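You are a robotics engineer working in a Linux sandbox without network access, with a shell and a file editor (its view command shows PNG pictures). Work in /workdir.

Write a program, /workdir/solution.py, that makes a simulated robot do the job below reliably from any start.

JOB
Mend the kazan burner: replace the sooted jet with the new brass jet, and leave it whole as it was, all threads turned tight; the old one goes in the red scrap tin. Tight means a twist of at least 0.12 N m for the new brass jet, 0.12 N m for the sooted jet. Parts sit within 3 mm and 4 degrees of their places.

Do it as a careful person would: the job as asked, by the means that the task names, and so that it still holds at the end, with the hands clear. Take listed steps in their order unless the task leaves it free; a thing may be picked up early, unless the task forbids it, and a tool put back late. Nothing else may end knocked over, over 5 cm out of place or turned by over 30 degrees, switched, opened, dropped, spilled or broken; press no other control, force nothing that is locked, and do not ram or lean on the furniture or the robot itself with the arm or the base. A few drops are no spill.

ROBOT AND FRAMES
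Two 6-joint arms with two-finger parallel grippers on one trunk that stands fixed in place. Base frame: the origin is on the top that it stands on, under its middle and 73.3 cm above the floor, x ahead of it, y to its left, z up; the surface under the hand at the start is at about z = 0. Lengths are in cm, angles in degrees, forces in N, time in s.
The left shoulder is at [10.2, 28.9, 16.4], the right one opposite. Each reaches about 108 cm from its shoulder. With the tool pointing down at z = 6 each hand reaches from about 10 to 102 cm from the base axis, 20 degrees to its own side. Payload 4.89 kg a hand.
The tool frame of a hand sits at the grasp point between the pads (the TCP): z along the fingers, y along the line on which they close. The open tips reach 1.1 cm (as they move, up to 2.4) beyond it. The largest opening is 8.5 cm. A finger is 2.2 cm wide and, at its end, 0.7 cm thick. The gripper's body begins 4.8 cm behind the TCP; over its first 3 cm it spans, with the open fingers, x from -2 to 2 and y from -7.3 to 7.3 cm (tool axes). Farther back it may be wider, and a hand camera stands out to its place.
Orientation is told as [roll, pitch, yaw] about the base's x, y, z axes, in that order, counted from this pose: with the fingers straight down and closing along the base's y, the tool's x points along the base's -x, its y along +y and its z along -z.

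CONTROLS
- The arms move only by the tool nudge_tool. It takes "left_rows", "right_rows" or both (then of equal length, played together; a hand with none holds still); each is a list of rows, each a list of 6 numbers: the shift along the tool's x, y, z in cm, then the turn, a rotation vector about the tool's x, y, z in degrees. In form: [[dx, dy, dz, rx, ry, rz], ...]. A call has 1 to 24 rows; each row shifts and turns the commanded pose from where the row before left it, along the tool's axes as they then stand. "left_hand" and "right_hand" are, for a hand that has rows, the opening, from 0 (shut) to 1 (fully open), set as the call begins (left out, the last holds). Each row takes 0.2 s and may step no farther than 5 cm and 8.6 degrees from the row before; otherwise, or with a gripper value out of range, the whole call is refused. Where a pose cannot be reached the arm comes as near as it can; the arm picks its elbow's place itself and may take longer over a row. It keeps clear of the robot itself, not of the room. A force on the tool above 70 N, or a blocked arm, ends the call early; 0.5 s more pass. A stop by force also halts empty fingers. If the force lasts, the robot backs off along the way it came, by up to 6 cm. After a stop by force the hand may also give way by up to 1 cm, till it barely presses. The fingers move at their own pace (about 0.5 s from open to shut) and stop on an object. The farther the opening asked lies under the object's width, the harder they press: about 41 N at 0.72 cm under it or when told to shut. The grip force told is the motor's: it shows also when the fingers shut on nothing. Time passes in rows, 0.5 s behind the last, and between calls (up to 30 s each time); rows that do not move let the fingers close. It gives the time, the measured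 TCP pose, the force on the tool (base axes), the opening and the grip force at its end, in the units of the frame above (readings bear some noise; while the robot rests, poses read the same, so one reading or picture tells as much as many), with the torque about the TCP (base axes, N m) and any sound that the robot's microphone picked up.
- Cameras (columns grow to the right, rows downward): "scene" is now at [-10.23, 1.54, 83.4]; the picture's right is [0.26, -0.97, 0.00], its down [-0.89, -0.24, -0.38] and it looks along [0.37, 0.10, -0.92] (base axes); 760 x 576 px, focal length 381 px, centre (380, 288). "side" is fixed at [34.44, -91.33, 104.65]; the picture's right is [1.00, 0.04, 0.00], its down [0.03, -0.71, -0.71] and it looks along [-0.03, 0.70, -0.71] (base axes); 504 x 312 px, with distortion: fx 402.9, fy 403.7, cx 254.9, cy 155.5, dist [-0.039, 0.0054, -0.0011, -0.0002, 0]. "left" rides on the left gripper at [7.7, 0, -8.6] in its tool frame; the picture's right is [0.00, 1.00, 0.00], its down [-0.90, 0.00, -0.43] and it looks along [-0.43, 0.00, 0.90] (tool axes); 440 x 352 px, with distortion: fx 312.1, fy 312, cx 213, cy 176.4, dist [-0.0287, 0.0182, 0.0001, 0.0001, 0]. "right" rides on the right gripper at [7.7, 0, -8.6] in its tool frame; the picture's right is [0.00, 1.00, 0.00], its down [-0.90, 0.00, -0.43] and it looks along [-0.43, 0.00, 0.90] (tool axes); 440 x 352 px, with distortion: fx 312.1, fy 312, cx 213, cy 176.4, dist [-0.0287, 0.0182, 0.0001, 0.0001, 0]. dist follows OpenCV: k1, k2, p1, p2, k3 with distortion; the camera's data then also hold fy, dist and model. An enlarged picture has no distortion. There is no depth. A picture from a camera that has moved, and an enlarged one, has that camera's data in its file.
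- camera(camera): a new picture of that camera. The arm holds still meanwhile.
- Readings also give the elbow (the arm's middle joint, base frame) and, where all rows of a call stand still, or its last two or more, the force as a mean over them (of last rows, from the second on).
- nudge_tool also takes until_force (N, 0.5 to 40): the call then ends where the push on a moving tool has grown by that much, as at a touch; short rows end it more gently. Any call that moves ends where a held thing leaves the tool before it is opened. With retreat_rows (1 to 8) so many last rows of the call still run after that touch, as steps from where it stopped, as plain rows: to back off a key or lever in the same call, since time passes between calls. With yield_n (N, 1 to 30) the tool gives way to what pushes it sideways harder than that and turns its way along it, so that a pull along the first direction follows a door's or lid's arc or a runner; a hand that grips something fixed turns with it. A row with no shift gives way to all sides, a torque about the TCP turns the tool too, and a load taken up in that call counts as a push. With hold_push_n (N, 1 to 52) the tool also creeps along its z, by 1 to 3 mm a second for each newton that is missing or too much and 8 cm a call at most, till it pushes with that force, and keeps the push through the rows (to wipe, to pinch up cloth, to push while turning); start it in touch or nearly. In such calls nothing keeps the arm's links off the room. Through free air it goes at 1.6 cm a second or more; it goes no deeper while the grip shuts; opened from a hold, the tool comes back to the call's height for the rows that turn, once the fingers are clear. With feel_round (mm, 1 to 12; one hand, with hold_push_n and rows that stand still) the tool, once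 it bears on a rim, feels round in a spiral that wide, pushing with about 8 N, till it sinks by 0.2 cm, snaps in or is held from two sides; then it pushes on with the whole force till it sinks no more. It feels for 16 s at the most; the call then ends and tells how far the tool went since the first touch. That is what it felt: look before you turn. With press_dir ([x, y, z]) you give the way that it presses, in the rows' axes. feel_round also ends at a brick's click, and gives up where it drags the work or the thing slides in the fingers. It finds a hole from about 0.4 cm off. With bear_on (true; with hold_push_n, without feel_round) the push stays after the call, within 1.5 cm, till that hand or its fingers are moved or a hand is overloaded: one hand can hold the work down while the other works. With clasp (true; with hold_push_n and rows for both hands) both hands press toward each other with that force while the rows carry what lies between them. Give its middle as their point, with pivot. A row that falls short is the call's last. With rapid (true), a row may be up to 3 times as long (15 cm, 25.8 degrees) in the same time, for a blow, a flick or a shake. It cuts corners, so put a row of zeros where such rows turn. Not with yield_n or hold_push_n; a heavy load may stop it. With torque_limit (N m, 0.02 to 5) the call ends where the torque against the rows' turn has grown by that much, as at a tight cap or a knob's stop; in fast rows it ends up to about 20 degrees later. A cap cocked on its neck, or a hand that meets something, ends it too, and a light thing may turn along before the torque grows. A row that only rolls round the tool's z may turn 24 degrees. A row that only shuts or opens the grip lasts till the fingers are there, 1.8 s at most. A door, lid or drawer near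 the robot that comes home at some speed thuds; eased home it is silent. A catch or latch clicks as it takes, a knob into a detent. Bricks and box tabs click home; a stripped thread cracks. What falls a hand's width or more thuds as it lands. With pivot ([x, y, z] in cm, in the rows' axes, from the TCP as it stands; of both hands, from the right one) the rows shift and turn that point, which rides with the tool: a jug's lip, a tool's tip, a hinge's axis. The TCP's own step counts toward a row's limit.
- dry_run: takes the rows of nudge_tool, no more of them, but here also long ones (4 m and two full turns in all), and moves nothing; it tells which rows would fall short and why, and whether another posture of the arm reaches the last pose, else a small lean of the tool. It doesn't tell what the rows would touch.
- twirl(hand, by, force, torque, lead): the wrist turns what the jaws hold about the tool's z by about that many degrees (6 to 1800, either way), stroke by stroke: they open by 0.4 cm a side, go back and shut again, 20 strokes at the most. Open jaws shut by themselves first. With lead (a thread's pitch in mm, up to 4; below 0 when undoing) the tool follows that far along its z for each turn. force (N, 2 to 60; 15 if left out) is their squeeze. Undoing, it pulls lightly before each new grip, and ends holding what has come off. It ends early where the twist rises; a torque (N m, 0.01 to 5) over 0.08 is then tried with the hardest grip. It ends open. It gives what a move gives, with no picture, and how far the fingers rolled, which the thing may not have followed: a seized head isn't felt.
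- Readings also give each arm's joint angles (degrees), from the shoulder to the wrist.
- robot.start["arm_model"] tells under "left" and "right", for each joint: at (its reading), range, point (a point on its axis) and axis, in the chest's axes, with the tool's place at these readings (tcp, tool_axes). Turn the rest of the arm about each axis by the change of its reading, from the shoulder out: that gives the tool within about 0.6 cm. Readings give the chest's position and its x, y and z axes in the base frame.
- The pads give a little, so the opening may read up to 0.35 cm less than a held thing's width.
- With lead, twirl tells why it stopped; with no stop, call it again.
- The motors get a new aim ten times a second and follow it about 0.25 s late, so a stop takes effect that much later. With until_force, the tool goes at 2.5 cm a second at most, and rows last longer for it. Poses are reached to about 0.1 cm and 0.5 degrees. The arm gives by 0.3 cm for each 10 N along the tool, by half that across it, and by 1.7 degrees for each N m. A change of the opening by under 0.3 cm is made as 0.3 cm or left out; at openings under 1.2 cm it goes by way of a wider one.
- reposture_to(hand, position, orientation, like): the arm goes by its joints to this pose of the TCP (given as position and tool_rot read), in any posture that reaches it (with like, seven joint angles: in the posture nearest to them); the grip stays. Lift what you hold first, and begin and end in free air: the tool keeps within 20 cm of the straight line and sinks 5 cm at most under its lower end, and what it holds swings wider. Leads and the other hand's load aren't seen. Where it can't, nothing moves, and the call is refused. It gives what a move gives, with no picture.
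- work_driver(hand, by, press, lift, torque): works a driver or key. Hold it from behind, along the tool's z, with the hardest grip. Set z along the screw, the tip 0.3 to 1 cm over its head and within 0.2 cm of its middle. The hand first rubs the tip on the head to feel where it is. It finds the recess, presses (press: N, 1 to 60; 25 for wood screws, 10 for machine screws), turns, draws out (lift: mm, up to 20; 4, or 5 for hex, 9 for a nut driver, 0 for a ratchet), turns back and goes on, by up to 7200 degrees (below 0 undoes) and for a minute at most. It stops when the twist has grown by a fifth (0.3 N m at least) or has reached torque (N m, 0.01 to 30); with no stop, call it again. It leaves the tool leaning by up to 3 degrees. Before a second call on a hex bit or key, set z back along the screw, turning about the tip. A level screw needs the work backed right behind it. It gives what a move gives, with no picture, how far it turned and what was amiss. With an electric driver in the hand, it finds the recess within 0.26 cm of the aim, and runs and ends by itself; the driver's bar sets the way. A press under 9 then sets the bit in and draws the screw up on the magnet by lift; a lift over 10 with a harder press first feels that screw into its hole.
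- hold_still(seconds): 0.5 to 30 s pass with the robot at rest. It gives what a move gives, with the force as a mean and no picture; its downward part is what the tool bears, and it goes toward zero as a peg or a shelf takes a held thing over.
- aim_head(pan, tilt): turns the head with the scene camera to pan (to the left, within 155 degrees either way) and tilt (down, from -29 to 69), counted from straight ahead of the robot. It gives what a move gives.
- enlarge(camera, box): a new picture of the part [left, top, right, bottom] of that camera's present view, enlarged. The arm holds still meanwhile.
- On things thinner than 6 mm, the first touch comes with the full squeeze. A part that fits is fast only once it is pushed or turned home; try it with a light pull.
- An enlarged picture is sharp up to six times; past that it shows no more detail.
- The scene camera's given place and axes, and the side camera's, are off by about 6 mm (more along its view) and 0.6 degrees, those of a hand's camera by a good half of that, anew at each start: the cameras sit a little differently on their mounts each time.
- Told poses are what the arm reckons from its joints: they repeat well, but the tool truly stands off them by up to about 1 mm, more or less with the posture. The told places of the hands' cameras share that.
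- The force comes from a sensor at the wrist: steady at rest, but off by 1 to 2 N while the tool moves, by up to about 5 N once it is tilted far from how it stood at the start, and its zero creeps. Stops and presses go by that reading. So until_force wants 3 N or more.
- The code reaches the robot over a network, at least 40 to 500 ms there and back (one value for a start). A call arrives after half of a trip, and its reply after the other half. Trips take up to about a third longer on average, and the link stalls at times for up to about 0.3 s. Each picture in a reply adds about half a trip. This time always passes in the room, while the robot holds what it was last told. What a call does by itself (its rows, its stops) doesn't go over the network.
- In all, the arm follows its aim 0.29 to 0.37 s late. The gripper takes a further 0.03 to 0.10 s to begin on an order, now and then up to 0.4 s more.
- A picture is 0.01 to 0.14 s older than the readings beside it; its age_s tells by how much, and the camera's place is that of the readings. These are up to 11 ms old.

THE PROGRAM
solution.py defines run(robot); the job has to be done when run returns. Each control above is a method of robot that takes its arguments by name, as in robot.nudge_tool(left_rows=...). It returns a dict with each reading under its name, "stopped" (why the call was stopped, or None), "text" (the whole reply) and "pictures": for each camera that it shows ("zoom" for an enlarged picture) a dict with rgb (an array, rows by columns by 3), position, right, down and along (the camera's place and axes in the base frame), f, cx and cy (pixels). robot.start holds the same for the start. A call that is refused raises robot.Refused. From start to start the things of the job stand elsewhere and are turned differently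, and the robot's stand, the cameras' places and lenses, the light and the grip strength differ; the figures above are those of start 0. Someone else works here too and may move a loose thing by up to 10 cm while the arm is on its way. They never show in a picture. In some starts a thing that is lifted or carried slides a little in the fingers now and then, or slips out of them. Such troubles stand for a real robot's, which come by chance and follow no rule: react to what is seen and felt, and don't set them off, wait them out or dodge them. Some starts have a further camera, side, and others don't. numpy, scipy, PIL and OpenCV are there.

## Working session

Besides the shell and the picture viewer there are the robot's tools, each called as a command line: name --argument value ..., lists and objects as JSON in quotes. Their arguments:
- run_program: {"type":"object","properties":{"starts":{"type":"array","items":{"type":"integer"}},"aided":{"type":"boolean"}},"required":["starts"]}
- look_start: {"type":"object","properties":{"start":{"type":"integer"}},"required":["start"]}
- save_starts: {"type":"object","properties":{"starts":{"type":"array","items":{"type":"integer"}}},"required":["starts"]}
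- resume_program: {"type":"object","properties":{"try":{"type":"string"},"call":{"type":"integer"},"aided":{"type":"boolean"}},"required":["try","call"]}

Start 0 reads:
time_s: 0.0
left_position: [62.02, 46.0, 35.09]
left_tool_rot: [0.0, 0.0, 0.0]
left_ft_force: [0.0, 0.0, 0.0]
left_torque: [0.0, 0.0, 0.0]
left_grip_width: 8.53
left_finger_force: 0.0
left_joint angles: [-17.9, 7.2, 0.0, 81.7, 88.8, 90.0, -17.9]
left_elbow: [11.31, 43.0, 58.6]
right_position: [47.41, -3.28, 39.48]
right_tool_rot: [0.1, -0.1, 0.0]
right_ft_force: [0.0, 0.0, 0.0]
right_torque: [0.0, 0.0, 0.0]
right_grip_width: 8.53
right_finger_force: 0.0
right_joint angles: [29.4, 8.4, 0.0, 74.0, 82.5, 90.0, 29.4]
right_elbow: [11.0, -38.4, 58.49]
chest position: [-0.01, -0.0, 16.41]
chest axes: [[1.0, -0.0002, 0.0], [0.0002, 1.0, 0.0], [0.0, 0.0, 1.0]]
head pan, tilt: [14.9, 67.5]
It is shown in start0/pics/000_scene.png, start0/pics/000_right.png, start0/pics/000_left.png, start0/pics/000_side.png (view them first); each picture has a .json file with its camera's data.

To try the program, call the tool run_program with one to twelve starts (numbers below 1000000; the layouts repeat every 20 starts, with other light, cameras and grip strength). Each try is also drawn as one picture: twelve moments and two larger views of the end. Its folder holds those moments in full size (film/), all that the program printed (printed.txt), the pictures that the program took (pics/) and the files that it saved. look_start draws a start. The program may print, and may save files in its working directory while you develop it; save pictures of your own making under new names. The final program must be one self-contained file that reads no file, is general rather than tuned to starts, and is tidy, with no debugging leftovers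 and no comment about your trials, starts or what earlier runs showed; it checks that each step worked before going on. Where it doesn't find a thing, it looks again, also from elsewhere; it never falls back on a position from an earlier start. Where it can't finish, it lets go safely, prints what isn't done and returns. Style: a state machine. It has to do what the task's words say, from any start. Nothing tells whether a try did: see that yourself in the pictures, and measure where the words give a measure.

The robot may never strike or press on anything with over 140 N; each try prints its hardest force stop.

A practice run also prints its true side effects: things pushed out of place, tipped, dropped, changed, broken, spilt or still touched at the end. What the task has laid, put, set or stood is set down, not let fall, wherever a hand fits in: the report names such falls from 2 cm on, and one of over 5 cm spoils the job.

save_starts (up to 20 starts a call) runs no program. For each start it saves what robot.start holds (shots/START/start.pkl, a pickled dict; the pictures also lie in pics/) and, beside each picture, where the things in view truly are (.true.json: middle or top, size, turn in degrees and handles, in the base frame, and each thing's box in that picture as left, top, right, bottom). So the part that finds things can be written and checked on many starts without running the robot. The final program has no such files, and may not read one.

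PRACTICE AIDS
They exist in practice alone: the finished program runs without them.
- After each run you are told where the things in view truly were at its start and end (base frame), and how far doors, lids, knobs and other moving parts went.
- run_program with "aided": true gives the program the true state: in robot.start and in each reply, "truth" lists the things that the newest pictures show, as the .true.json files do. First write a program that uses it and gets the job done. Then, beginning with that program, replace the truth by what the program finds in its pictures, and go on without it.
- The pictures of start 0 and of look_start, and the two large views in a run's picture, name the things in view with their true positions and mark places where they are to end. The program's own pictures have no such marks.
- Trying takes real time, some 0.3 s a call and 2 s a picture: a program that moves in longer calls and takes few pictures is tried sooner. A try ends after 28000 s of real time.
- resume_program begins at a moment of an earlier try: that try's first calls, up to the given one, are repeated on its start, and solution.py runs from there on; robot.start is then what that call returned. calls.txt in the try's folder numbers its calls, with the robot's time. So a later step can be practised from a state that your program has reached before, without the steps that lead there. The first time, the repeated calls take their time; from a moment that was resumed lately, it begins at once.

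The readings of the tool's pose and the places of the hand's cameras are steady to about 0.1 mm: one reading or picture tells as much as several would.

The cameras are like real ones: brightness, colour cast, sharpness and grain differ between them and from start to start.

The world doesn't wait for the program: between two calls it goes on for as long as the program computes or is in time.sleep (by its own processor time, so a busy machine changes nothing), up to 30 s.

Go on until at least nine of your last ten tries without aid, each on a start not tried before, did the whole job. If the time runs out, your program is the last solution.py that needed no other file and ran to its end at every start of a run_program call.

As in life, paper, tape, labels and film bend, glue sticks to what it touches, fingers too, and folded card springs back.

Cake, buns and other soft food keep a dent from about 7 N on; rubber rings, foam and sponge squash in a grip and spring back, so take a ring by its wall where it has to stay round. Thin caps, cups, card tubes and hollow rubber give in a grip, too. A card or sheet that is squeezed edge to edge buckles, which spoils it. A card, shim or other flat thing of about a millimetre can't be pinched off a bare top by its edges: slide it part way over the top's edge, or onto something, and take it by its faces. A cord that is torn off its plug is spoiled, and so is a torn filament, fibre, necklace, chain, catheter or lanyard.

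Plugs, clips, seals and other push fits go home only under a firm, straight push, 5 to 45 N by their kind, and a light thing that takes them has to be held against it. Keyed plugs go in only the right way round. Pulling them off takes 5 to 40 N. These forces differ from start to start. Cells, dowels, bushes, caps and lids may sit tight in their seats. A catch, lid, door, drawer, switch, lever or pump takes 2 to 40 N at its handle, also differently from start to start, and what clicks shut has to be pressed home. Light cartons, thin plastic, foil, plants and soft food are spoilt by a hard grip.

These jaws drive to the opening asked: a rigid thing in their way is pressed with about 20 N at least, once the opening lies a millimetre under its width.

```bash
cd /workdir; ls -laR . | head -50; cat start0/pics/*.json; nproc; python3 -V; pip list 2>/dev/null
```

```text
.:
total 16
drwxr-xr-x  4 agent agent 4096 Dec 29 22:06 .
drwxr-xr-x 22 root  root  4096 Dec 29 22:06 ..
drwxr-xr-x  2 agent agent 4096 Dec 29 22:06 pics
drwxr-xr-x  3 agent agent 4096 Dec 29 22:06 start0

./pics:
total 8
drwxr-xr-x 2 agent agent 4096 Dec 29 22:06 .
drwxr-xr-x 4 agent agent 4096 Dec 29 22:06 ..

./start0:
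total 12
drwxr-xr-x 3 agent agent 4096 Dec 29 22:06 .
drwxr-xr-x 4 agent agent 4096 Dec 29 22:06 ..
drwxr-xr-x 2 agent agent 4096 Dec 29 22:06 pics

./start0/pics:
total 1252
drwxr-xr-x 2 agent agent   4096 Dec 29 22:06 .
drwxr-xr-x 3 agent agent   4096 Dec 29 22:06 ..
-rw-r--r-- 1 agent agent    271 Jan  1  1970 000_left.json
-rw-r--r-- 1 agent agent 137886 Jan  1  1970 000_left.png
-rw-r--r-- 1 agent agent    271 Jan  1  1970 000_right.json
-rw-r--r-- 1 agent agent 235972 Jan  1  1970 000_right.png
-rw-r--r-- 1 agent agent    193 Jan  1  1970 000_scene.json
-rw-r--r-- 1 agent agent 654674 Jan  1  1970 000_scene.png
-rw-r--r-- 1 agent agent    274 Jan  1  1970 000_side.json
-rw-r--r-- 1 agent agent 224110 Jan  1  1970 000_side.png
{"position": [54.38, 46.1, 43.61], "right": [-0.0005, 1.0, -0.0008], "down": [0.9027, 0.0007, 0.4302], "along": [0.4302, -0.0005, -0.9027], "f": 312.1, "cx": 213.0, "cy": 176.4, "fy": 312.0, "dist": [-0.0287, 0.0182, 0.0001, 0.0001, 0], "model": "radial", "age_s": 0.017}{"position": [39.64, -3.24, 48.07], "right": [-0.0003, 1.0, 0.0012], "down": [0.9016, -0.0002, 0.4325], "along": [0.4325, 0.0011, -0.9016], "f": 312.1, "cx": 213.0, "cy": 176.4, "fy": 312.0, "dist": [-0.0287, 0.0182, 0.0001, 0.0001, 0], "model": "radial", "age_s": 0.033}{"position": [-10.23, 1.54, 83.4], "right": [0.2562, -0.9666, 0.0], "down": [-0.8933, -0.2368, -0.3821], "along": [0.3693, 0.0979, -0.9241], "f": 381.0, "cx": 380.0, "cy": 288.0, "age_s": 0.02}{"position": [34.44, -91.33, 104.65], "right": [0.9992, 0.0407, 0.0], "down": [0.0289, -0.7084, -0.7052], "along": [-0.0287, 0.7046, -0.709], "f": 402.9, "cx": 254.9, "cy": 155.5, "fy": 403.7, "dist": [-0.039, 0.0054, -0.0011, -0.0002, 0], "model": "radial", "age_s": 0.055}2
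Python 3.13.15
```

View /workdir/start0/pics/000_scene.png

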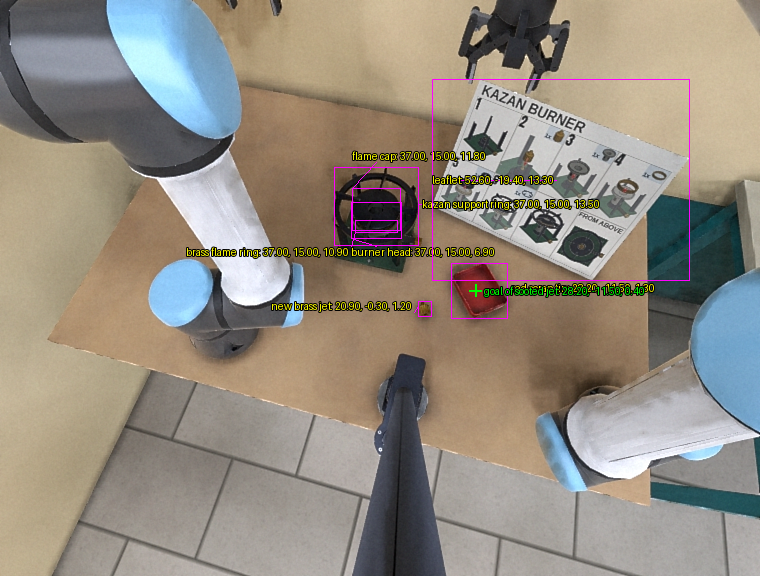

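View /workdir/start0/pics/000_right.png

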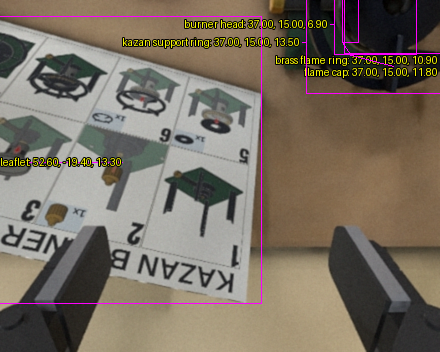

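View /workdir/start0/pics/000_left.png

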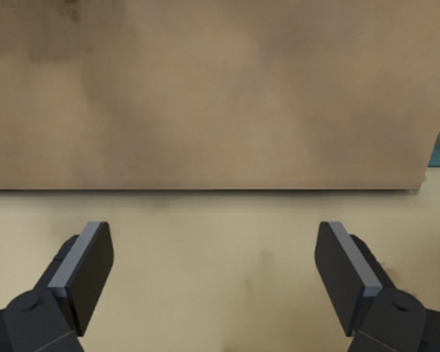

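View /workdir/start0/pics/000_side.png

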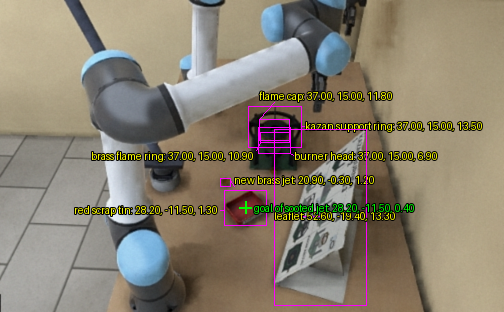

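save_starts --starts '[0,1,2,3,4,5,6,7,8,9,10,11,12,13,14,15,16,17,18,19]'

```text
shots/0: start.pkl, pics/000_scene.true.json, pics/000_right.true.json, pics/000_left.true.json, pics/000_side.true.json
shots/1: start.pkl, pics/000_scene.true.json, pics/000_right.true.json, pics/000_left.true.json, pics/000_side.true.json
shots/2: start.pkl, pics/000_scene.true.json, pics/000_right.true.json, pics/000_left.true.json, pics/000_side.true.json
shots/3: start.pkl, pics/000_scene.true.json, pics/000_right.true.json, pics/000_left.true.json, pics/000_side.true.json
shots/4: start.pkl, pics/000_scene.true.json, pics/000_right.true.json, pics/000_left.true.json, pics/000_side.true.json
shots/5: start.pkl, pics/000_scene.true.json, pics/000_right.true.json, pics/000_left.true.json, pics/000_side.true.json
shots/6: start.pkl, pics/000_scene.true.json, pics/000_right.true.json, pics/000_left.true.json, pics/000_side.true.json
shots/7: start.pkl, pics/000_scene.true.json, pics/000_right.true.json, pics/000_left.true.json, pics/000_side.true.json
shots/8: start.pkl, pics/000_scene.true.json, pics/000_right.true.json, pics/000_left.true.json, pics/000_side.true.json
shots/9: start.pkl, pics/000_scene.true.json, pics/000_right.true.json, pics/000_left.true.json, pics/000_side.true.json
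shots/10: start.pkl, pics/000_scene.true.json, pics/000_right.true.json, pics/000_left.true.json, pics/000_side.true.json
shots/11: start.pkl, pics/000_scene.true.json, pics/000_right.true.json, pics/000_left.true.json, pics/000_side.true.json
shots/12: start.pkl, pics/000_scene.true.json, pics/000_right.true.json, pics/000_left.true.json, pics/000_side.true.json
shots/13: start.pkl, pics/000_scene.true.json, pics/000_right.true.json, pics/000_left.true.json, pics/000_side.true.json
shots/14: start.pkl, pics/000_scene.true.json, pics/000_right.true.json, pics/000_left.true.json, pics/000_side.true.json
shots/15: start.pkl, pics/000_scene.true.json, pics/000_right.true.json, pics/000_left.true.json, pics/000_side.true.json
shots/16: start.pkl, pics/000_scene.true.json, pics/000_right.true.json, pics/000_left.true.json, pics/000_side.true.json
shots/17: start.pkl, pics/000_scene.true.json, pics/000_right.true.json, pics/000_left.true.json, pics/000_side.true.json
shots/18: start.pkl, pics/000_scene.true.json, pics/000_right.true.json, pics/000_left.true.json, pics/000_side.true.json
shots/19: start.pkl, pics/000_scene.true.json, pics/000_right.true.json, pics/000_left.true.json, pics/000_side.true.json
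```

```bash
cd /workdir; ls; ls shots/0 shots/0/pics; cat shots/0/pics/*scene.true.json; python3 -c "
import numpy, scipy, cv2, PIL; print(numpy.__version__, scipy.__version__, cv2.__version__, PIL.__version__)
import matplotlib"
```

```text
pics
shots
start0
shots/0:
pics
start.pkl

shots/0/pics:
000_left.json
000_left.png
000_left.true.json
000_right.json
000_right.png
000_right.true.json
000_scene.json
000_scene.png
000_scene.true.json
000_side.json
000_side.png
000_side.true.json
{"time_s": 0.0, "things": [{"name": "burner head", "centre": [37.0, 15.0, 6.9], "size": [11.2, 11.2, 7.8], "yaw": -90.0, "tilt": 0, "foot_top_z": [3.0, 10.8], "box": [351, 202, 401, 238]}, {"name": "brass flame ring", "centre": [37.0, 15.0, 10.9], "size": [10.0, 10.0, 1.8], "yaw": -90.0, "tilt": 0, "foot_top_z": [10.0, 11.8], "box": [355, 220, 397, 232]}, {"name": "flame cap", "centre": [37.0, 15.0, 11.8], "size": [10.6, 10.6, 1.3], "yaw": -90.0, "tilt": 0, "foot_top_z": [11.1, 12.4], "box": [352, 188, 400, 230]}, {"name": "kazan support ring", "centre": [37.0, 15.0, 13.5], "size": [18.4, 18.4, 3.4], "yaw": -90.0, "tilt": 0, "foot_top_z": [11.8, 15.2], "box": [334, 167, 418, 245]}, {"name": "new brass jet", "centre": [20.9, -0.3, 1.2], "size": [2.4, 2.4, 3.0], "yaw": 26.0, "tilt": 90, "foot_top_z": [0.0, 2.4], "box": [418, 301, 431, 316]}, {"name": "gorelka scrap", "top": [28.2, -11.5, 0.4], "size": [10.4, 8.4], "yaw": 38.0}, {"name": "leaflet", "centre": [52.6, -19.4, 13.3], "size": [42.0, 19.3, 26.5], "yaw": -106.0, "tilt": 0, "foot_top_z": [0.0, 26.5], "box": [432, 79, 689, 280]}, {"name": "red scrap tin", "centre": [28.2, -11.5, 1.3], "size": [11.0, 9.0, 2.5], "yaw": 38.0, "tilt": 0, "foot_top_z": [0.0, 2.5], "box": [451, 263, 507, 318]}]}2.3.5 1.16.1 4.12.0 12.3.0Traceback (most recent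 call last):
  File "<string>", line 3, in <module>
    import matplotlib
ModuleNotFoundError: No module named 'matplotlib'
```

```bash
cd /workdir; python3 - <<'E'
import pickle,json,glob
s=pickle.load(open('shots/0/start.pkl','rb'))
for k,v in s.items():
    if k=='pictures':
        for c,p in v.items(): print(c,{a:(b.shape if a=='rgb' else b) for a,b in p.items()})
    else: print(k,':',v)
for i in range(20):
    s=pickle.load(open(f'shots/{i}/start.pkl','rb'))
    T={}
    for f in glob.glob(f'shots/{i}/pics/*.true.json'):
        for t in json.load(open(f))['things']: T[t['name']]=t
    print(i, s['left_position'], s['right_position'], s['chest position'] if 'chest position' in s else '', s.get('head pan, tilt'))
    for n,t in T.items():
        if n!='gorelka scrap':print('    ',n,t.get('centre'),t['size'],t['yaw'],t.get('tilt'),t.get('foot_top_z'))
E
```

```text
stopped : None
text : time_s: 0.0
left_position: [62.02, 46.0, 35.09]
left_tool_rot: [0.0, 0.0, 0.0]
left_ft_force: [0.0, 0.0, 0.0]
left_torque: [0.0, 0.0, 0.0]
left_grip_width: 8.53
left_finger_force: 0.0
left_joint angles: [-17.9, 7.2, 0.0, 81.7, 88.8, 90.0, -17.9]
left_elbow: [11.31, 43.0, 58.6]
right_position: [47.41, -3.28, 39.48]
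right_tool_rot: [0.1, -0.1, 0.0]
right_ft_force: [0.0, 0.0, 0.0]
right_torque: [0.0, 0.0, 0.0]
right_grip_width: 8.53
right_finger_force: 0.0
right_joint angles: [29.4, 8.4, 0.0, 74.0, 82.5, 90.0, 29.4]
right_elbow: [11.0, -38.4, 58.49]
chest position: [-0.01, -0.0, 16.41]
chest axes: [[1.0, -0.0002, 0.0], [0.0002, 1.0, 0.0], [0.0, 0.0, 1.0]]
head pan, tilt: [14.9, 67.5]
time_s : 0.0
left_position : [62.02, 46.0, 35.09]
left_tool_rot : [0.0, 0.0, 0.0]
left_ft_force : [0.0, 0.0, 0.0]
left_torque : [0.0, 0.0, 0.0]
left_grip_width : 8.53
left_finger_force : 0.0
left_joint angles : [-17.9, 7.2, 0.0, 81.7, 88.8, 90.0, -17.9]
left_elbow : [11.31, 43.0, 58.6]
right_position : [47.41, -3.28, 39.48]
right_tool_rot : [0.1, -0.1, 0.0]
right_ft_force : [0.0, 0.0, 0.0]
right_torque : [0.0, 0.0, 0.0]
right_grip_width : 8.53
right_finger_force : 0.0
right_joint angles : [29.4, 8.4, 0.0, 74.0, 82.5, 90.0, 29.4]
right_elbow : [11.0, -38.4, 58.49]
chest position : [-0.01, -0.0, 16.41]
chest axes : [[1.0, -0.0002, 0.0], [0.0002, 1.0, 0.0], [0.0, 0.0, 1.0]]
head pan, tilt : [14.9, 67.5]
scene {'position': array([-10.23,   1.54,  83.4 ]), 'right': array([ 0.2562, -0.9666,  0.    ]), 'down': array([-0.8933, -0.2368, -0.3821]), 'along': array([ 0.3693,  0.0979, -0.9241]), 'f': 381.0, 'cx': 380.0, 'cy': 288.0, 'age_s': 0.02, 'rgb': (576, 760, 3)}
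right {'position': array([39.64, -3.24, 48.07]), 'right': array([-3.0e-04,  1.0e+00,  1.2e-03]), 'down': array([ 9.016e-01, -2.000e-04,  4.325e-01]), 'along': array([ 0.4325,  0.0011, -0.9016]), 'f': 312.1, 'cx': 213.0, 'cy': 176.4, 'fy': 312.0, 'dist': array([-0.0287,  0.0182,  0.0001,  0.0001,  0.    ]), 'model': 'radial', 'age_s': 0.033, 'rgb': (352, 440, 3)}
left {'position': array([54.38, 46.1 , 43.61]), 'right': array([-5.e-04,  1.e+00, -8.e-04]), 'down': array([9.027e-01, 7.000e-04, 4.302e-01]), 'along': array([ 4.302e-01, -5.000e-04, -9.027e-01]), 'f': 312.1, 'cx': 213.0, 'cy': 176.4, 'fy': 312.0, 'dist': array([-0.0287,  0.0182,  0.0001,  0.0001,  0.    ]), 'model': 'radial', 'age_s': 0.017, 'rgb': (352, 440, 3)}
side {'position': array([ 34.44, -91.33, 104.65]), 'right': array([0.9992, 0.0407, 0.    ]), 'down': array([ 0.0289, -0.7084, -0.7052]), 'along': array([-0.0287,  0.7046, -0.709 ]), 'f': 402.9, 'cx': 254.9, 'cy': 155.5, 'fy': 403.7, 'dist': array([-0.039 ,  0.0054, -0.0011, -0.0002,  0.    ]), 'model': 'radial', 'age_s': 0.055, 'rgb': (312, 504, 3)}
arm_model : {'left': {'at': [-17.92, 7.24, 0.0, 81.65, 88.84, 89.99, -17.93], 'range': [[-170.0, 170.0], [-95.0, 112.0], [0.0, 0.0], [2.0, 164.0], [-66.0, 273.0], [-170.0, 170.0], [-175.0, 175.0]], 'point': [[6.0, 42.0, 0.0], [10.25, 28.87, 0.0], [10.25, 28.87, 0.0], [11.31, 42.98, 42.16], [48.61, 55.04, 42.92], [52.51, 42.95, 42.92], [62.02, 46.03, 32.91]], 'axis': [[0.0, 0.0, -1.0], [-0.3076, 0.9515, 0.0], [0.0, 0.0, 0.0], [-0.3076, 0.9515, 0.0], [0.3076, -0.9515, 0.0], [0.9515, 0.3076, -0.0009], [0.0008, 0.0005, 1.0]], 'slides': [False, False, False, False, False, False, False], 'tcp': [62.01, 46.02, 18.71], 'tool_axes': [[-1.0, 0.0002, 0.0008], [0.0002, 1.0, -0.0005], [-0.0008, -0.0005, -1.0]]}, 'right':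 {'at': [29.41, 8.36, 0.0, 73.99, 82.47, 90.0, 29.41], 'range': [[-170.0, 170.0], [-95.0, 112.0], [0.0, 0.0], [2.0, 164.0], [-66.0, 273.0], [-170.0, 170.0], [-175.0, 175.0]], 'point': [[6.0, -42.0, 0.0], [-0.78, -29.98, 0.0], [-0.78, -29.98, 0.0], [11.04, -38.36, 42.05], [44.88, -19.28, 47.27], [38.65, -8.22, 47.27], [47.38, -3.3, 37.3]], 'axis': [[0.0, 0.0, 1.0], [-0.491, 0.8712, 0.0], [0.0, 0.0, 0.0], [-0.491, 0.8712, 0.0], [0.491, -0.8712, 0.0], [-0.8711, -0.491, -0.0021], [0.0018, 0.0011, -1.0]], 'slides': [False, False, False, False, False, False, False], 'tcp': [47.4, -3.28, 23.09], 'tool_axes': [[-1.0, 0.0001, -0.0018], [0.0001, 1.0, 0.0011], [0.0018, 0.0011, -1.0]]}}
0 [62.02, 46.0, 35.09] [47.41, -3.28, 39.48] [-0.01, -0.0, 16.41] [14.9, 67.5]
     burner head [37.0, 15.0, 6.9] [11.2, 11.2, 7.8] -90.0 0 [3.0, 10.8]
     brass flame ring [37.0, 15.0, 10.9] [10.0, 10.0, 1.8] -90.0 0 [10.0, 11.8]
     flame cap [37.0, 15.0, 11.8] [10.6, 10.6, 1.3] -90.0 0 [11.1, 12.4]
     kazan support ring [37.0, 15.0, 13.5] [18.4, 18.4, 3.4] -90.0 0 [11.8, 15.2]
     new brass jet [20.9, -0.3, 1.2] [2.4, 2.4, 3.0] 26.0 90 [0.0, 2.4]
     leaflet [52.6, -19.4, 13.3] [42.0, 19.3, 26.5] -106.0 0 [0.0, 26.5]
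     red scrap tin [28.2, -11.5, 1.3] [11.0, 9.0, 2.5] 38.0 0 [0.0, 2.5]
1 [52.17, 44.7, 38.67] [54.92, -11.56, 34.91] [-0.01, -0.01, 16.4] None
     burner head [37.0, 15.0, 6.9] [11.2, 11.2, 7.8] -90.0 0 [3.0, 10.8]
     brass flame ring [37.0, 15.0, 10.9] [10.0, 10.0, 1.8] -90.0 0 [10.0, 11.8]
     flame cap [37.0, 15.0, 11.8] [10.6, 10.6, 1.3] -90.0 0 [11.1, 12.4]
     kazan support ring [37.0, 15.0, 13.5] [18.4, 18.4, 3.4] -90.0 0 [11.8, 15.2]
     new brass jet [25.0, 0.0, 1.2] [2.4, 2.4, 3.0] -105.0 90 [0.0, 2.4]
     leaflet [60.0, -19.1, 13.3] [42.0, 19.3, 26.5] -84.0 0 [0.0, 26.5]
     red scrap tin [29.0, -15.0, 1.3] [11.0, 9.0, 2.5] -90.0 0 [0.0, 2.5]
2 [60.57, 41.78, 36.3] [56.04, -3.23, 34.71] [-0.01, 0.01, 16.41] None
     burner head [37.0, 15.0, 6.9] [11.2, 11.2, 7.8] -90.0 0 [3.0, 10.8]
     brass flame ring [37.0, 15.0, 10.9] [10.0, 10.0, 1.8] -90.0 0 [10.0, 11.8]
     flame cap [37.0, 15.0, 11.8] [10.6, 10.6, 1.3] -90.0 0 [11.1, 12.4]
     kazan support ring [37.0, 15.0, 13.5] [18.4, 18.4, 3.4] -90.0 0 [11.8, 15.2]
     new brass jet [27.5, -3.7, 1.2] [2.4, 2.4, 3.0] 153.0 90 [0.0, 2.4]
     leaflet [65.1, 1.1, 13.3] [42.0, 19.3, 26.5] -93.0 0 [0.0, 26.5]
3 [54.93, 24.6, 30.9] [54.31, -25.95, 33.91] [0.01, -0.0, 16.39] None
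     burner head [37.0, 5.0, 6.9] [11.2, 11.2, 7.8] -90.0 0 [3.0, 10.8]
     brass flame ring [37.0, 5.0, 10.9] [10.0, 10.0, 1.8] -90.0 0 [10.0, 11.8]
     flame cap [37.0, 5.0, 11.8] [10.6, 10.6, 1.3] -90.0 0 [11.1, 12.4]
     kazan support ring [37.0, 5.0, 13.5] [18.4, 18.4, 3.4] -90.0 0 [11.8, 15.2]
     new brass jet [24.5, -27.3, 1.2] [2.4, 2.4, 3.0] -119.0 90 [0.0, 2.4]
     leaflet [62.7, -10.7, 13.3] [42.0, 19.3, 26.5] -99.0 0 [0.0, 26.5]
4 [56.57, 20.8, 30.39] [52.59, -19.57, 30.32] [0.0, -0.0, 16.41] None
     burner head [37.0, 5.0, 6.9] [11.2, 11.2, 7.8] -90.0 0 [3.0, 10.8]
     brass flame ring [37.0, 5.0, 10.9] [10.0, 10.0, 1.8] -90.0 0 [10.0, 11.8]
     flame cap [37.0, 5.0, 11.8] [10.6, 10.6, 1.3] -90.0 0 [11.1, 12.4]
     kazan support ring [37.0, 5.0, 13.5] [18.4, 18.4, 3.4] -90.0 0 [11.8, 15.2]
     new brass jet [39.5, -9.8, 1.2] [2.4, 2.4, 3.0] 104.0 90 [0.0, 2.4]
     leaflet [63.5, -15.4, 13.3] [42.0, 19.3, 26.5] -97.0 0 [0.0, 26.5]
5 [58.29, 43.78, 30.7] [55.85, -5.5, 32.61] [-0.01, -0.01, 16.4] None
     burner head [37.0, 15.0, 6.9] [11.2, 11.2, 7.8] -90.0 0 [3.0, 10.8]
     brass flame ring [37.0, 15.0, 10.9] [10.0, 10.0, 1.8] -90.0 0 [10.0, 11.8]
     flame cap [37.0, 15.0, 11.8] [10.6, 10.6, 1.3] -90.0 0 [11.1, 12.4]
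     kazan support ring [37.0, 15.0, 13.5] [18.4, 18.4, 3.4] -90.0 0 [11.8, 15.2]
     new brass jet [13.4, 4.7, 1.2] [2.4, 2.4, 3.0] 82.0 90 [0.0, 2.4]
     leaflet [64.3, -15.6, 13.3] [42.0, 19.3, 26.5] -85.0 0 [0.0, 26.5]
     red scrap tin [30.4, -10.1, 1.3] [11.0, 9.0, 2.5] 175.0 0 [0.0, 2.5]
6 [49.0, 27.31, 38.68] [54.69, -12.64, 35.78] [-0.0, -0.02, 16.39] None
     burner head [32.0, 10.0, 6.9] [11.2, 11.2, 7.8] -90.0 0 [3.0, 10.8]
     brass flame ring [32.0, 10.0, 10.9] [10.0, 10.0, 1.8] -90.0 0 [10.0, 11.8]
     flame cap [32.0, 10.0, 11.8] [10.6, 10.6, 1.3] -90.0 0 [11.1, 12.4]
     kazan support ring [32.0, 10.0, 13.5] [18.4, 18.4, 3.4] -90.0 0 [11.8, 15.2]
     new brass jet [30.3, -8.5, 1.2] [2.4, 2.4, 3.0] 135.0 90 [0.0, 2.4]
     leaflet [59.1, -21.8, 13.3] [42.0, 19.3, 26.5] -88.0 0 [0.0, 26.5]
7 [59.21, 37.12, 36.16] [46.16, -11.17, 38.3] [0.01, -0.0, 16.4] None
     burner head [32.0, 10.0, 6.9] [11.2, 11.2, 7.8] -90.0 0 [3.0, 10.8]
     brass flame ring [32.0, 10.0, 10.9] [10.0, 10.0, 1.8] -90.0 0 [10.0, 11.8]
     flame cap [32.0, 10.0, 11.8] [10.6, 10.6, 1.3] -90.0 0 [11.1, 12.4]
     kazan support ring [32.0, 10.0, 13.5] [18.4, 18.4, 3.4] -90.0 0 [11.8, 15.2]
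     new brass jet [33.5, -21.9, 1.2] [2.4, 2.4, 3.0] -52.0 90 [0.0, 2.4]
     leaflet [48.8, -22.5, 13.3] [42.0, 19.3, 26.5] -87.0 0 [0.0, 26.5]
     red scrap tin [30.7, -10.4, 1.3] [11.0, 9.0, 2.5] -97.0 0 [0.0, 2.5]
8 [62.97, 44.34, 31.69] [55.38, -8.91, 36.4] [-0.02, 0.0, 16.37] None
     burner head [37.0, 15.0, 6.9] [11.2, 11.2, 7.8] -90.0 0 [3.0, 10.8]
     brass flame ring [37.0, 15.0, 10.9] [10.0, 10.0, 1.8] -90.0 0 [10.0, 11.8]
     flame cap [37.0, 15.0, 11.8] [10.6, 10.6, 1.3] -90.0 0 [11.1, 12.4]
     kazan support ring [37.0, 15.0, 13.5] [18.4, 18.4, 3.4] -90.0 0 [11.8, 15.2]
     new brass jet [23.5, 10.2, 1.2] [2.4, 2.4, 3.0] -19.0 90 [0.0, 2.4]
     leaflet [65.4, -3.5, 13.3] [42.0, 19.3, 26.5] -90.0 0 [0.0, 26.5]
     red scrap tin [29.0, -15.0, 1.3] [11.0, 9.0, 2.5] -90.0 0 [0.0, 2.5]
9 [65.48, 41.31, 31.5] [55.5, -8.18, 30.46] [-0.0, -0.01, 16.4] None
     burner head [32.0, 10.0, 6.9] [11.2, 11.2, 7.8] -90.0 0 [3.0, 10.8]
     brass flame ring [32.0, 10.0, 10.9] [10.0, 10.0, 1.8] -90.0 0 [10.0, 11.8]
     flame cap [32.0, 10.0, 11.8] [10.6, 10.6, 1.3] -90.0 0 [11.1, 12.4]
     kazan support ring [32.0, 10.0, 13.5] [18.4, 18.4, 3.4] -90.0 0 [11.8, 15.2]
     new brass jet [9.5, -3.7, 1.2] [2.4, 2.4, 3.0] 35.0 90 [0.0, 2.4]
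     sooted jet [32.0, 10.0, 6.1] [2.4, 2.4, 3.0] -90.0 0 [4.6, 7.6]
     leaflet [56.6, -15.7, 13.3] [42.0, 19.3, 26.5] -86.0 0 [0.0, 26.5]
     red scrap tin [22.2, -9.8, 1.3] [11.0, 9.0, 2.5] 55.0 0 [0.0, 2.5]
10 [46.34, 31.65, 39.46] [53.52, -16.83, 37.02] [-0.0, -0.0, 16.41] None
     burner head [32.0, 10.0, 6.9] [11.2, 11.2, 7.8] -90.0 0 [3.0, 10.8]
     brass flame ring [32.0, 10.0, 10.9] [10.0, 10.0, 1.8] -90.0 0 [10.0, 11.8]
     flame cap [32.0, 10.0, 11.8] [10.6, 10.6, 1.3] -90.0 0 [11.1, 12.4]
     kazan support ring [32.0, 10.0, 13.5] [18.4, 18.4, 3.4] -90.0 0 [11.8, 15.2]
     new brass jet [25.1, -1.7, 1.2] [2.4, 2.4, 3.0] 84.0 90 [0.0, 2.4]
     leaflet [57.0, -22.2, 13.3] [42.0, 19.3, 26.5] -86.0 0 [0.0, 26.5]
     red scrap tin [28.4, -13.1, 1.3] [11.0, 9.0, 2.5] -7.0 0 [0.0, 2.5]
11 [56.87, 35.45, 34.8] [54.86, -11.61, 33.05] [-0.0, 0.01, 16.39] None
     burner head [32.0, 10.0, 6.9] [11.2, 11.2, 7.8] -90.0 0 [3.0, 10.8]
     brass flame ring [32.0, 10.0, 10.9] [10.0, 10.0, 1.8] -90.0 0 [10.0, 11.8]
     flame cap [32.0, 10.0, 11.8] [10.6, 10.6, 1.3] -90.0 0 [11.1, 12.4]
     kazan support ring [32.0, 10.0, 13.5] [18.4, 18.4, 3.4] -90.0 0 [11.8, 15.2]
     new brass jet [13.0, 5.3, 1.2] [2.4, 2.4, 3.0] 107.0 90 [0.0, 2.4]
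     leaflet [54.5, -13.0, 13.3] [42.0, 19.3, 26.5] -90.0 0 [0.0, 26.5]
12 [48.43, 37.72, 31.38] [53.22, -17.87, 38.37] [-0.0, -0.0, 16.4] None
     burner head [32.0, 10.0, 6.9] [11.2, 11.2, 7.8] -90.0 0 [3.0, 10.8]
     brass flame ring [32.0, 10.0, 10.9] [10.0, 10.0, 1.8] -90.0 0 [10.0, 11.8]
     flame cap [32.0, 10.0, 11.8] [10.6, 10.6, 1.3] -90.0 0 [11.1, 12.4]
     kazan support ring [32.0, 10.0, 13.5] [18.4, 18.4, 3.4] -90.0 0 [11.8, 15.2]
     new brass jet [14.1, -11.2, 1.2] [2.4, 2.4, 3.0] -139.0 90 [0.0, 2.4]
     leaflet [55.9, -7.2, 13.3] [42.0, 19.3, 26.5] -99.0 0 [0.0, 26.5]
13 [46.25, 41.83, 40.15] [46.05, -11.67, 37.33] [-0.03, -0.01, 16.4] None
     burner head [37.0, 15.0, 6.9] [11.2, 11.2, 7.8] -90.0 0 [3.0, 10.8]
     brass flame ring [37.0, 15.0, 10.9] [10.0, 10.0, 1.8] -90.0 0 [10.0, 11.8]
     flame cap [37.0, 15.0, 11.8] [10.6, 10.6, 1.3] -90.0 0 [11.1, 12.4]
     kazan support ring [37.0, 15.0, 13.5] [18.4, 18.4, 3.4] -90.0 0 [11.8, 15.2]
     new brass jet [16.4, -6.1, 1.2] [2.4, 2.4, 3.0] 37.0 90 [0.0, 2.4]
     leaflet [64.6, -20.3, 13.3] [42.0, 19.3, 26.5] -90.0 0 [0.0, 26.5]
     red scrap tin [29.0, -15.0, 1.3] [11.0, 9.0, 2.5] -90.0 0 [0.0, 2.5]
14 [48.47, 28.23, 36.1] [54.39, -13.61, 31.1] [-0.01, -0.0, 16.41] None
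     burner head [32.0, 10.0, 6.9] [11.2, 11.2, 7.8] -90.0 0 [3.0, 10.8]
     brass flame ring [32.0, 10.0, 10.9] [10.0, 10.0, 1.8] -90.0 0 [10.0, 11.8]
     flame cap [32.0, 10.0, 11.8] [10.6, 10.6, 1.3] -90.0 0 [11.1, 12.4]
     kazan support ring [32.0, 10.0, 13.5] [18.4, 18.4, 3.4] -90.0 0 [11.8, 15.2]
     new brass jet [25.2, -11.4, 1.2] [2.4, 2.4, 3.0] 130.0 90 [0.0, 2.4]
     leaflet [57.8, -6.3, 13.3] [42.0, 19.3, 26.5] -90.0 0 [0.0, 26.5]
15 [50.29, 35.77, 36.36] [55.43, -8.95, 33.59] [-0.0, 0.0, 16.4] None
     burner head [32.0, 10.0, 6.9] [11.2, 11.2, 7.8] -90.0 0 [3.0, 10.8]
     brass flame ring [32.0, 10.0, 10.9] [10.0, 10.0, 1.8] -90.0 0 [10.0, 11.8]
     flame cap [32.0, 10.0, 11.8] [10.6, 10.6, 1.3] -90.0 0 [11.1, 12.4]
     kazan support ring [32.0, 10.0, 13.5] [18.4, 18.4, 3.4] -90.0 0 [11.8, 15.2]
     new brass jet [32.0, -8.8, 1.2] [2.4, 2.4, 3.0] -95.0 90 [0.0, 2.4]
     leaflet [52.8, -5.9, 13.3] [42.0, 19.3, 26.5] -90.0 0 [0.0, 26.5]
16 [56.67, 46.37, 31.71] [54.82, -11.9, 34.3] [0.02, -0.0, 16.39] None
     burner head [32.0, 10.0, 6.9] [11.2, 11.2, 7.8] -90.0 0 [3.0, 10.8]
     brass flame ring [32.0, 10.0, 10.9] [10.0, 10.0, 1.8] -90.0 0 [10.0, 11.8]
     flame cap [32.0, 10.0, 11.8] [10.6, 10.6, 1.3] -90.0 0 [11.1, 12.4]
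     kazan support ring [32.0, 10.0, 13.5] [18.4, 18.4, 3.4] -90.0 0 [11.8, 15.2]
     new brass jet [14.8, -2.3, 1.2] [2.4, 2.4, 3.0] -162.0 90 [0.0, 2.4]
     leaflet [57.3, -15.0, 13.3] [42.0, 19.3, 26.5] -96.0 0 [0.0, 26.5]
17 [50.15, 45.53, 30.05] [38.85, -1.27, 37.72] [-0.0, -0.0, 16.42] None
     burner head [37.0, 15.0, 6.9] [11.2, 11.2, 7.8] -90.0 0 [3.0, 10.8]
     brass flame ring [37.0, 15.0, 10.9] [10.0, 10.0, 1.8] -90.0 0 [10.0, 11.8]
     flame cap [37.0, 15.0, 11.8] [10.6, 10.6, 1.3] -90.0 0 [11.1, 12.4]
     kazan support ring [37.0, 15.0, 13.5] [18.4, 18.4, 3.4] -90.0 0 [11.8, 15.2]
     new brass jet [19.1, -2.4, 1.2] [2.4, 2.4, 3.0] 170.0 90 [0.0, 2.4]
     leaflet [64.3, -7.3, 13.3] [42.0, 19.3, 26.5] -86.0 0 [0.0, 26.5]
     red scrap tin [25.5, -12.0, 1.3] [11.0, 9.0, 2.5] 76.0 0 [0.0, 2.5]
18 [41.41, 37.85, 38.84] [55.73, -6.62, 31.28] [-0.01, -0.01, 16.41] None
     burner head [37.0, 15.0, 6.9] [11.2, 11.2, 7.8] -90.0 0 [3.0, 10.8]
     brass flame ring [37.0, 15.0, 10.9] [10.0, 10.0, 1.8] -90.0 0 [10.0, 11.8]
     flame cap [37.0, 15.0, 11.8] [10.6, 10.6, 1.3] -90.0 0 [11.1, 12.4]
     kazan support ring [37.0, 15.0, 13.5] [18.4, 18.4, 3.4] -90.0 0 [11.8, 15.2]
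     new brass jet [19.5, -10.4, 1.2] [2.4, 2.4, 3.0] 177.0 90 [0.0, 2.4]
     leaflet [61.0, -0.6, 13.3] [42.0, 19.3, 26.5] -99.0 0 [0.0, 26.5]
     red scrap tin [34.0, -4.0, 1.3] [11.0, 9.0, 2.5] -86.0 0 [0.0, 2.5]
19 [54.02, 38.99, 33.72] [53.4, -17.16, 34.45] [-0.01, -0.02, 16.39] None
     burner head [32.0, 10.0, 6.9] [11.2, 11.2, 7.8] -90.0 0 [3.0, 10.8]
     brass flame ring [32.0, 10.0, 10.9] [10.0, 10.0, 1.8] -90.0 0 [10.0, 11.8]
     flame cap [32.0, 10.0, 11.8] [10.6, 10.6, 1.3] -90.0 0 [11.1, 12.4]
     kazan support ring [32.0, 10.0, 13.5] [18.4, 18.4, 3.4] -90.0 0 [11.8, 15.2]
     new brass jet [41.7, -8.4, 1.2] [2.4, 2.4, 3.0] -108.0 90 [0.0, 2.4]
     leaflet [60.8, -6.9, 13.3] [42.0, 19.3, 26.5] -91.0 0 [0.0, 26.5]
```

```bash
cd /workdir; mkdir -p tmp; python3 - <<'E'
import pickle,numpy as np,cv2
for g in range(2):
    ims=[]
    for i in range(g*10,g*10+10):
        s=pickle.load(open(f'shots/{i}/start.pkl','rb'))
        im=s['pictures']['scene']['rgb'][:,:,::-1].copy()
        print(i,im.shape,s['pictures']['scene']['position'],s['pictures']['scene']['along'],s['pictures']['scene']['f'],list(s['pictures']))
        im=cv2.resize(im,(494,374),interpolation=cv2.INTER_AREA)
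        cv2.putText(im,str(i),(5,25),0,0.9,(0,0,255),2)
        ims.append(im)
    ims+= [np.zeros_like(ims[0])]*2
    cv2.imwrite(f'tmp/all{g}.png',np.vstack([np.hstack(ims[r*4:r*4+4]) for r in range(3)]))
E
```

```text
0 (576, 760, 3) [-10.23   1.54  83.4 ] [ 0.3693  0.0979 -0.9241] 381.0 ['scene', 'right', 'left', 'side']
1 (576, 760, 3) [ 20.53 -75.13  68.38] [ 0.267   0.7602 -0.5922] 767.6 ['scene', 'right', 'left', 'side']
2 (576, 760, 3) [ 9.18 80.74 71.  ] [ 0.3448 -0.7593 -0.5519] 659.3 ['scene', 'right', 'left', 'side']
3 (576, 760, 3) [ 12.73 -70.4   71.43] [ 0.2977  0.6565 -0.6931] 791.3 ['scene', 'right', 'left', 'side']
4 (576, 760, 3) [23.76 47.29 88.52] [ 0.0794 -0.6008 -0.7955] 791.3 ['scene', 'right', 'left', 'side']
5 (576, 760, 3) [31.93 61.55 94.21] [ 0.0351 -0.6006 -0.7988] 791.3 ['scene', 'right', 'left', 'side']
6 (576, 760, 3) [ 10.36 -79.74  68.3 ] [ 0.159   0.7726 -0.6147] 692.5 ['scene', 'right', 'left', 'side']
7 (576, 760, 3) [  4.81 -76.8   65.64] [ 0.2778  0.7867 -0.5514] 697.7 ['scene', 'right', 'left', 'side']
8 (576, 760, 3) [  58.9  -116.04  120.81] [-0.1999  0.726  -0.658 ] 791.3 ['scene', 'right', 'left', 'side']
9 (576, 760, 3) [ 23.04  -1.69 115.59] [ 0.1283  0.0239 -0.9914] 507.7 ['scene', 'right', 'left', 'side']
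10 (576, 760, 3) [ -18.71 -131.73  108.29] [ 0.3612  0.7674 -0.5298] 791.3 ['scene', 'right', 'left', 'side']
11 (576, 760, 3) [  24.67 -102.7    91.61] [-0.017   0.7564 -0.6539] 791.3 ['scene', 'right', 'left', 'side']
12 (576, 760, 3) [ 8.15 76.46 68.07] [ 0.3419 -0.7255 -0.5973] 791.3 ['scene', 'right', 'left', 'side']
13 (576, 760, 3) [  8.94 -74.29  68.8 ] [ 0.3059  0.7613 -0.5718] 775.9 ['scene', 'right', 'left', 'side']
14 (576, 760, 3) [  4.44 -63.74  69.  ] [ 0.2071  0.7234 -0.6587] 638.9 ['scene', 'right', 'left', 'side']
15 (576, 760, 3) [  13.54 -128.91  107.95] [ 0.0577  0.7935 -0.6058] 791.3 ['scene', 'right', 'left', 'side']
16 (576, 760, 3) [  43.77 -125.54  119.51] [-0.0896  0.759  -0.6448] 791.3 ['scene', 'right', 'left', 'side']
17 (576, 760, 3) [ -13.85 -124.9   106.41] [ 0.3392  0.748  -0.5704] 791.3 ['scene', 'right', 'left', 'side']
18 (576, 760, 3) [ -5.8  -18.86  83.04] [ 0.4978  0.3441 -0.7961] 607.9 ['scene', 'right', 'left', 'side']
19 (576, 760, 3) [  4.39 -66.85  69.15] [ 0.2085  0.7305 -0.6503] 628.9 ['scene', 'right', 'left', 'side']
```

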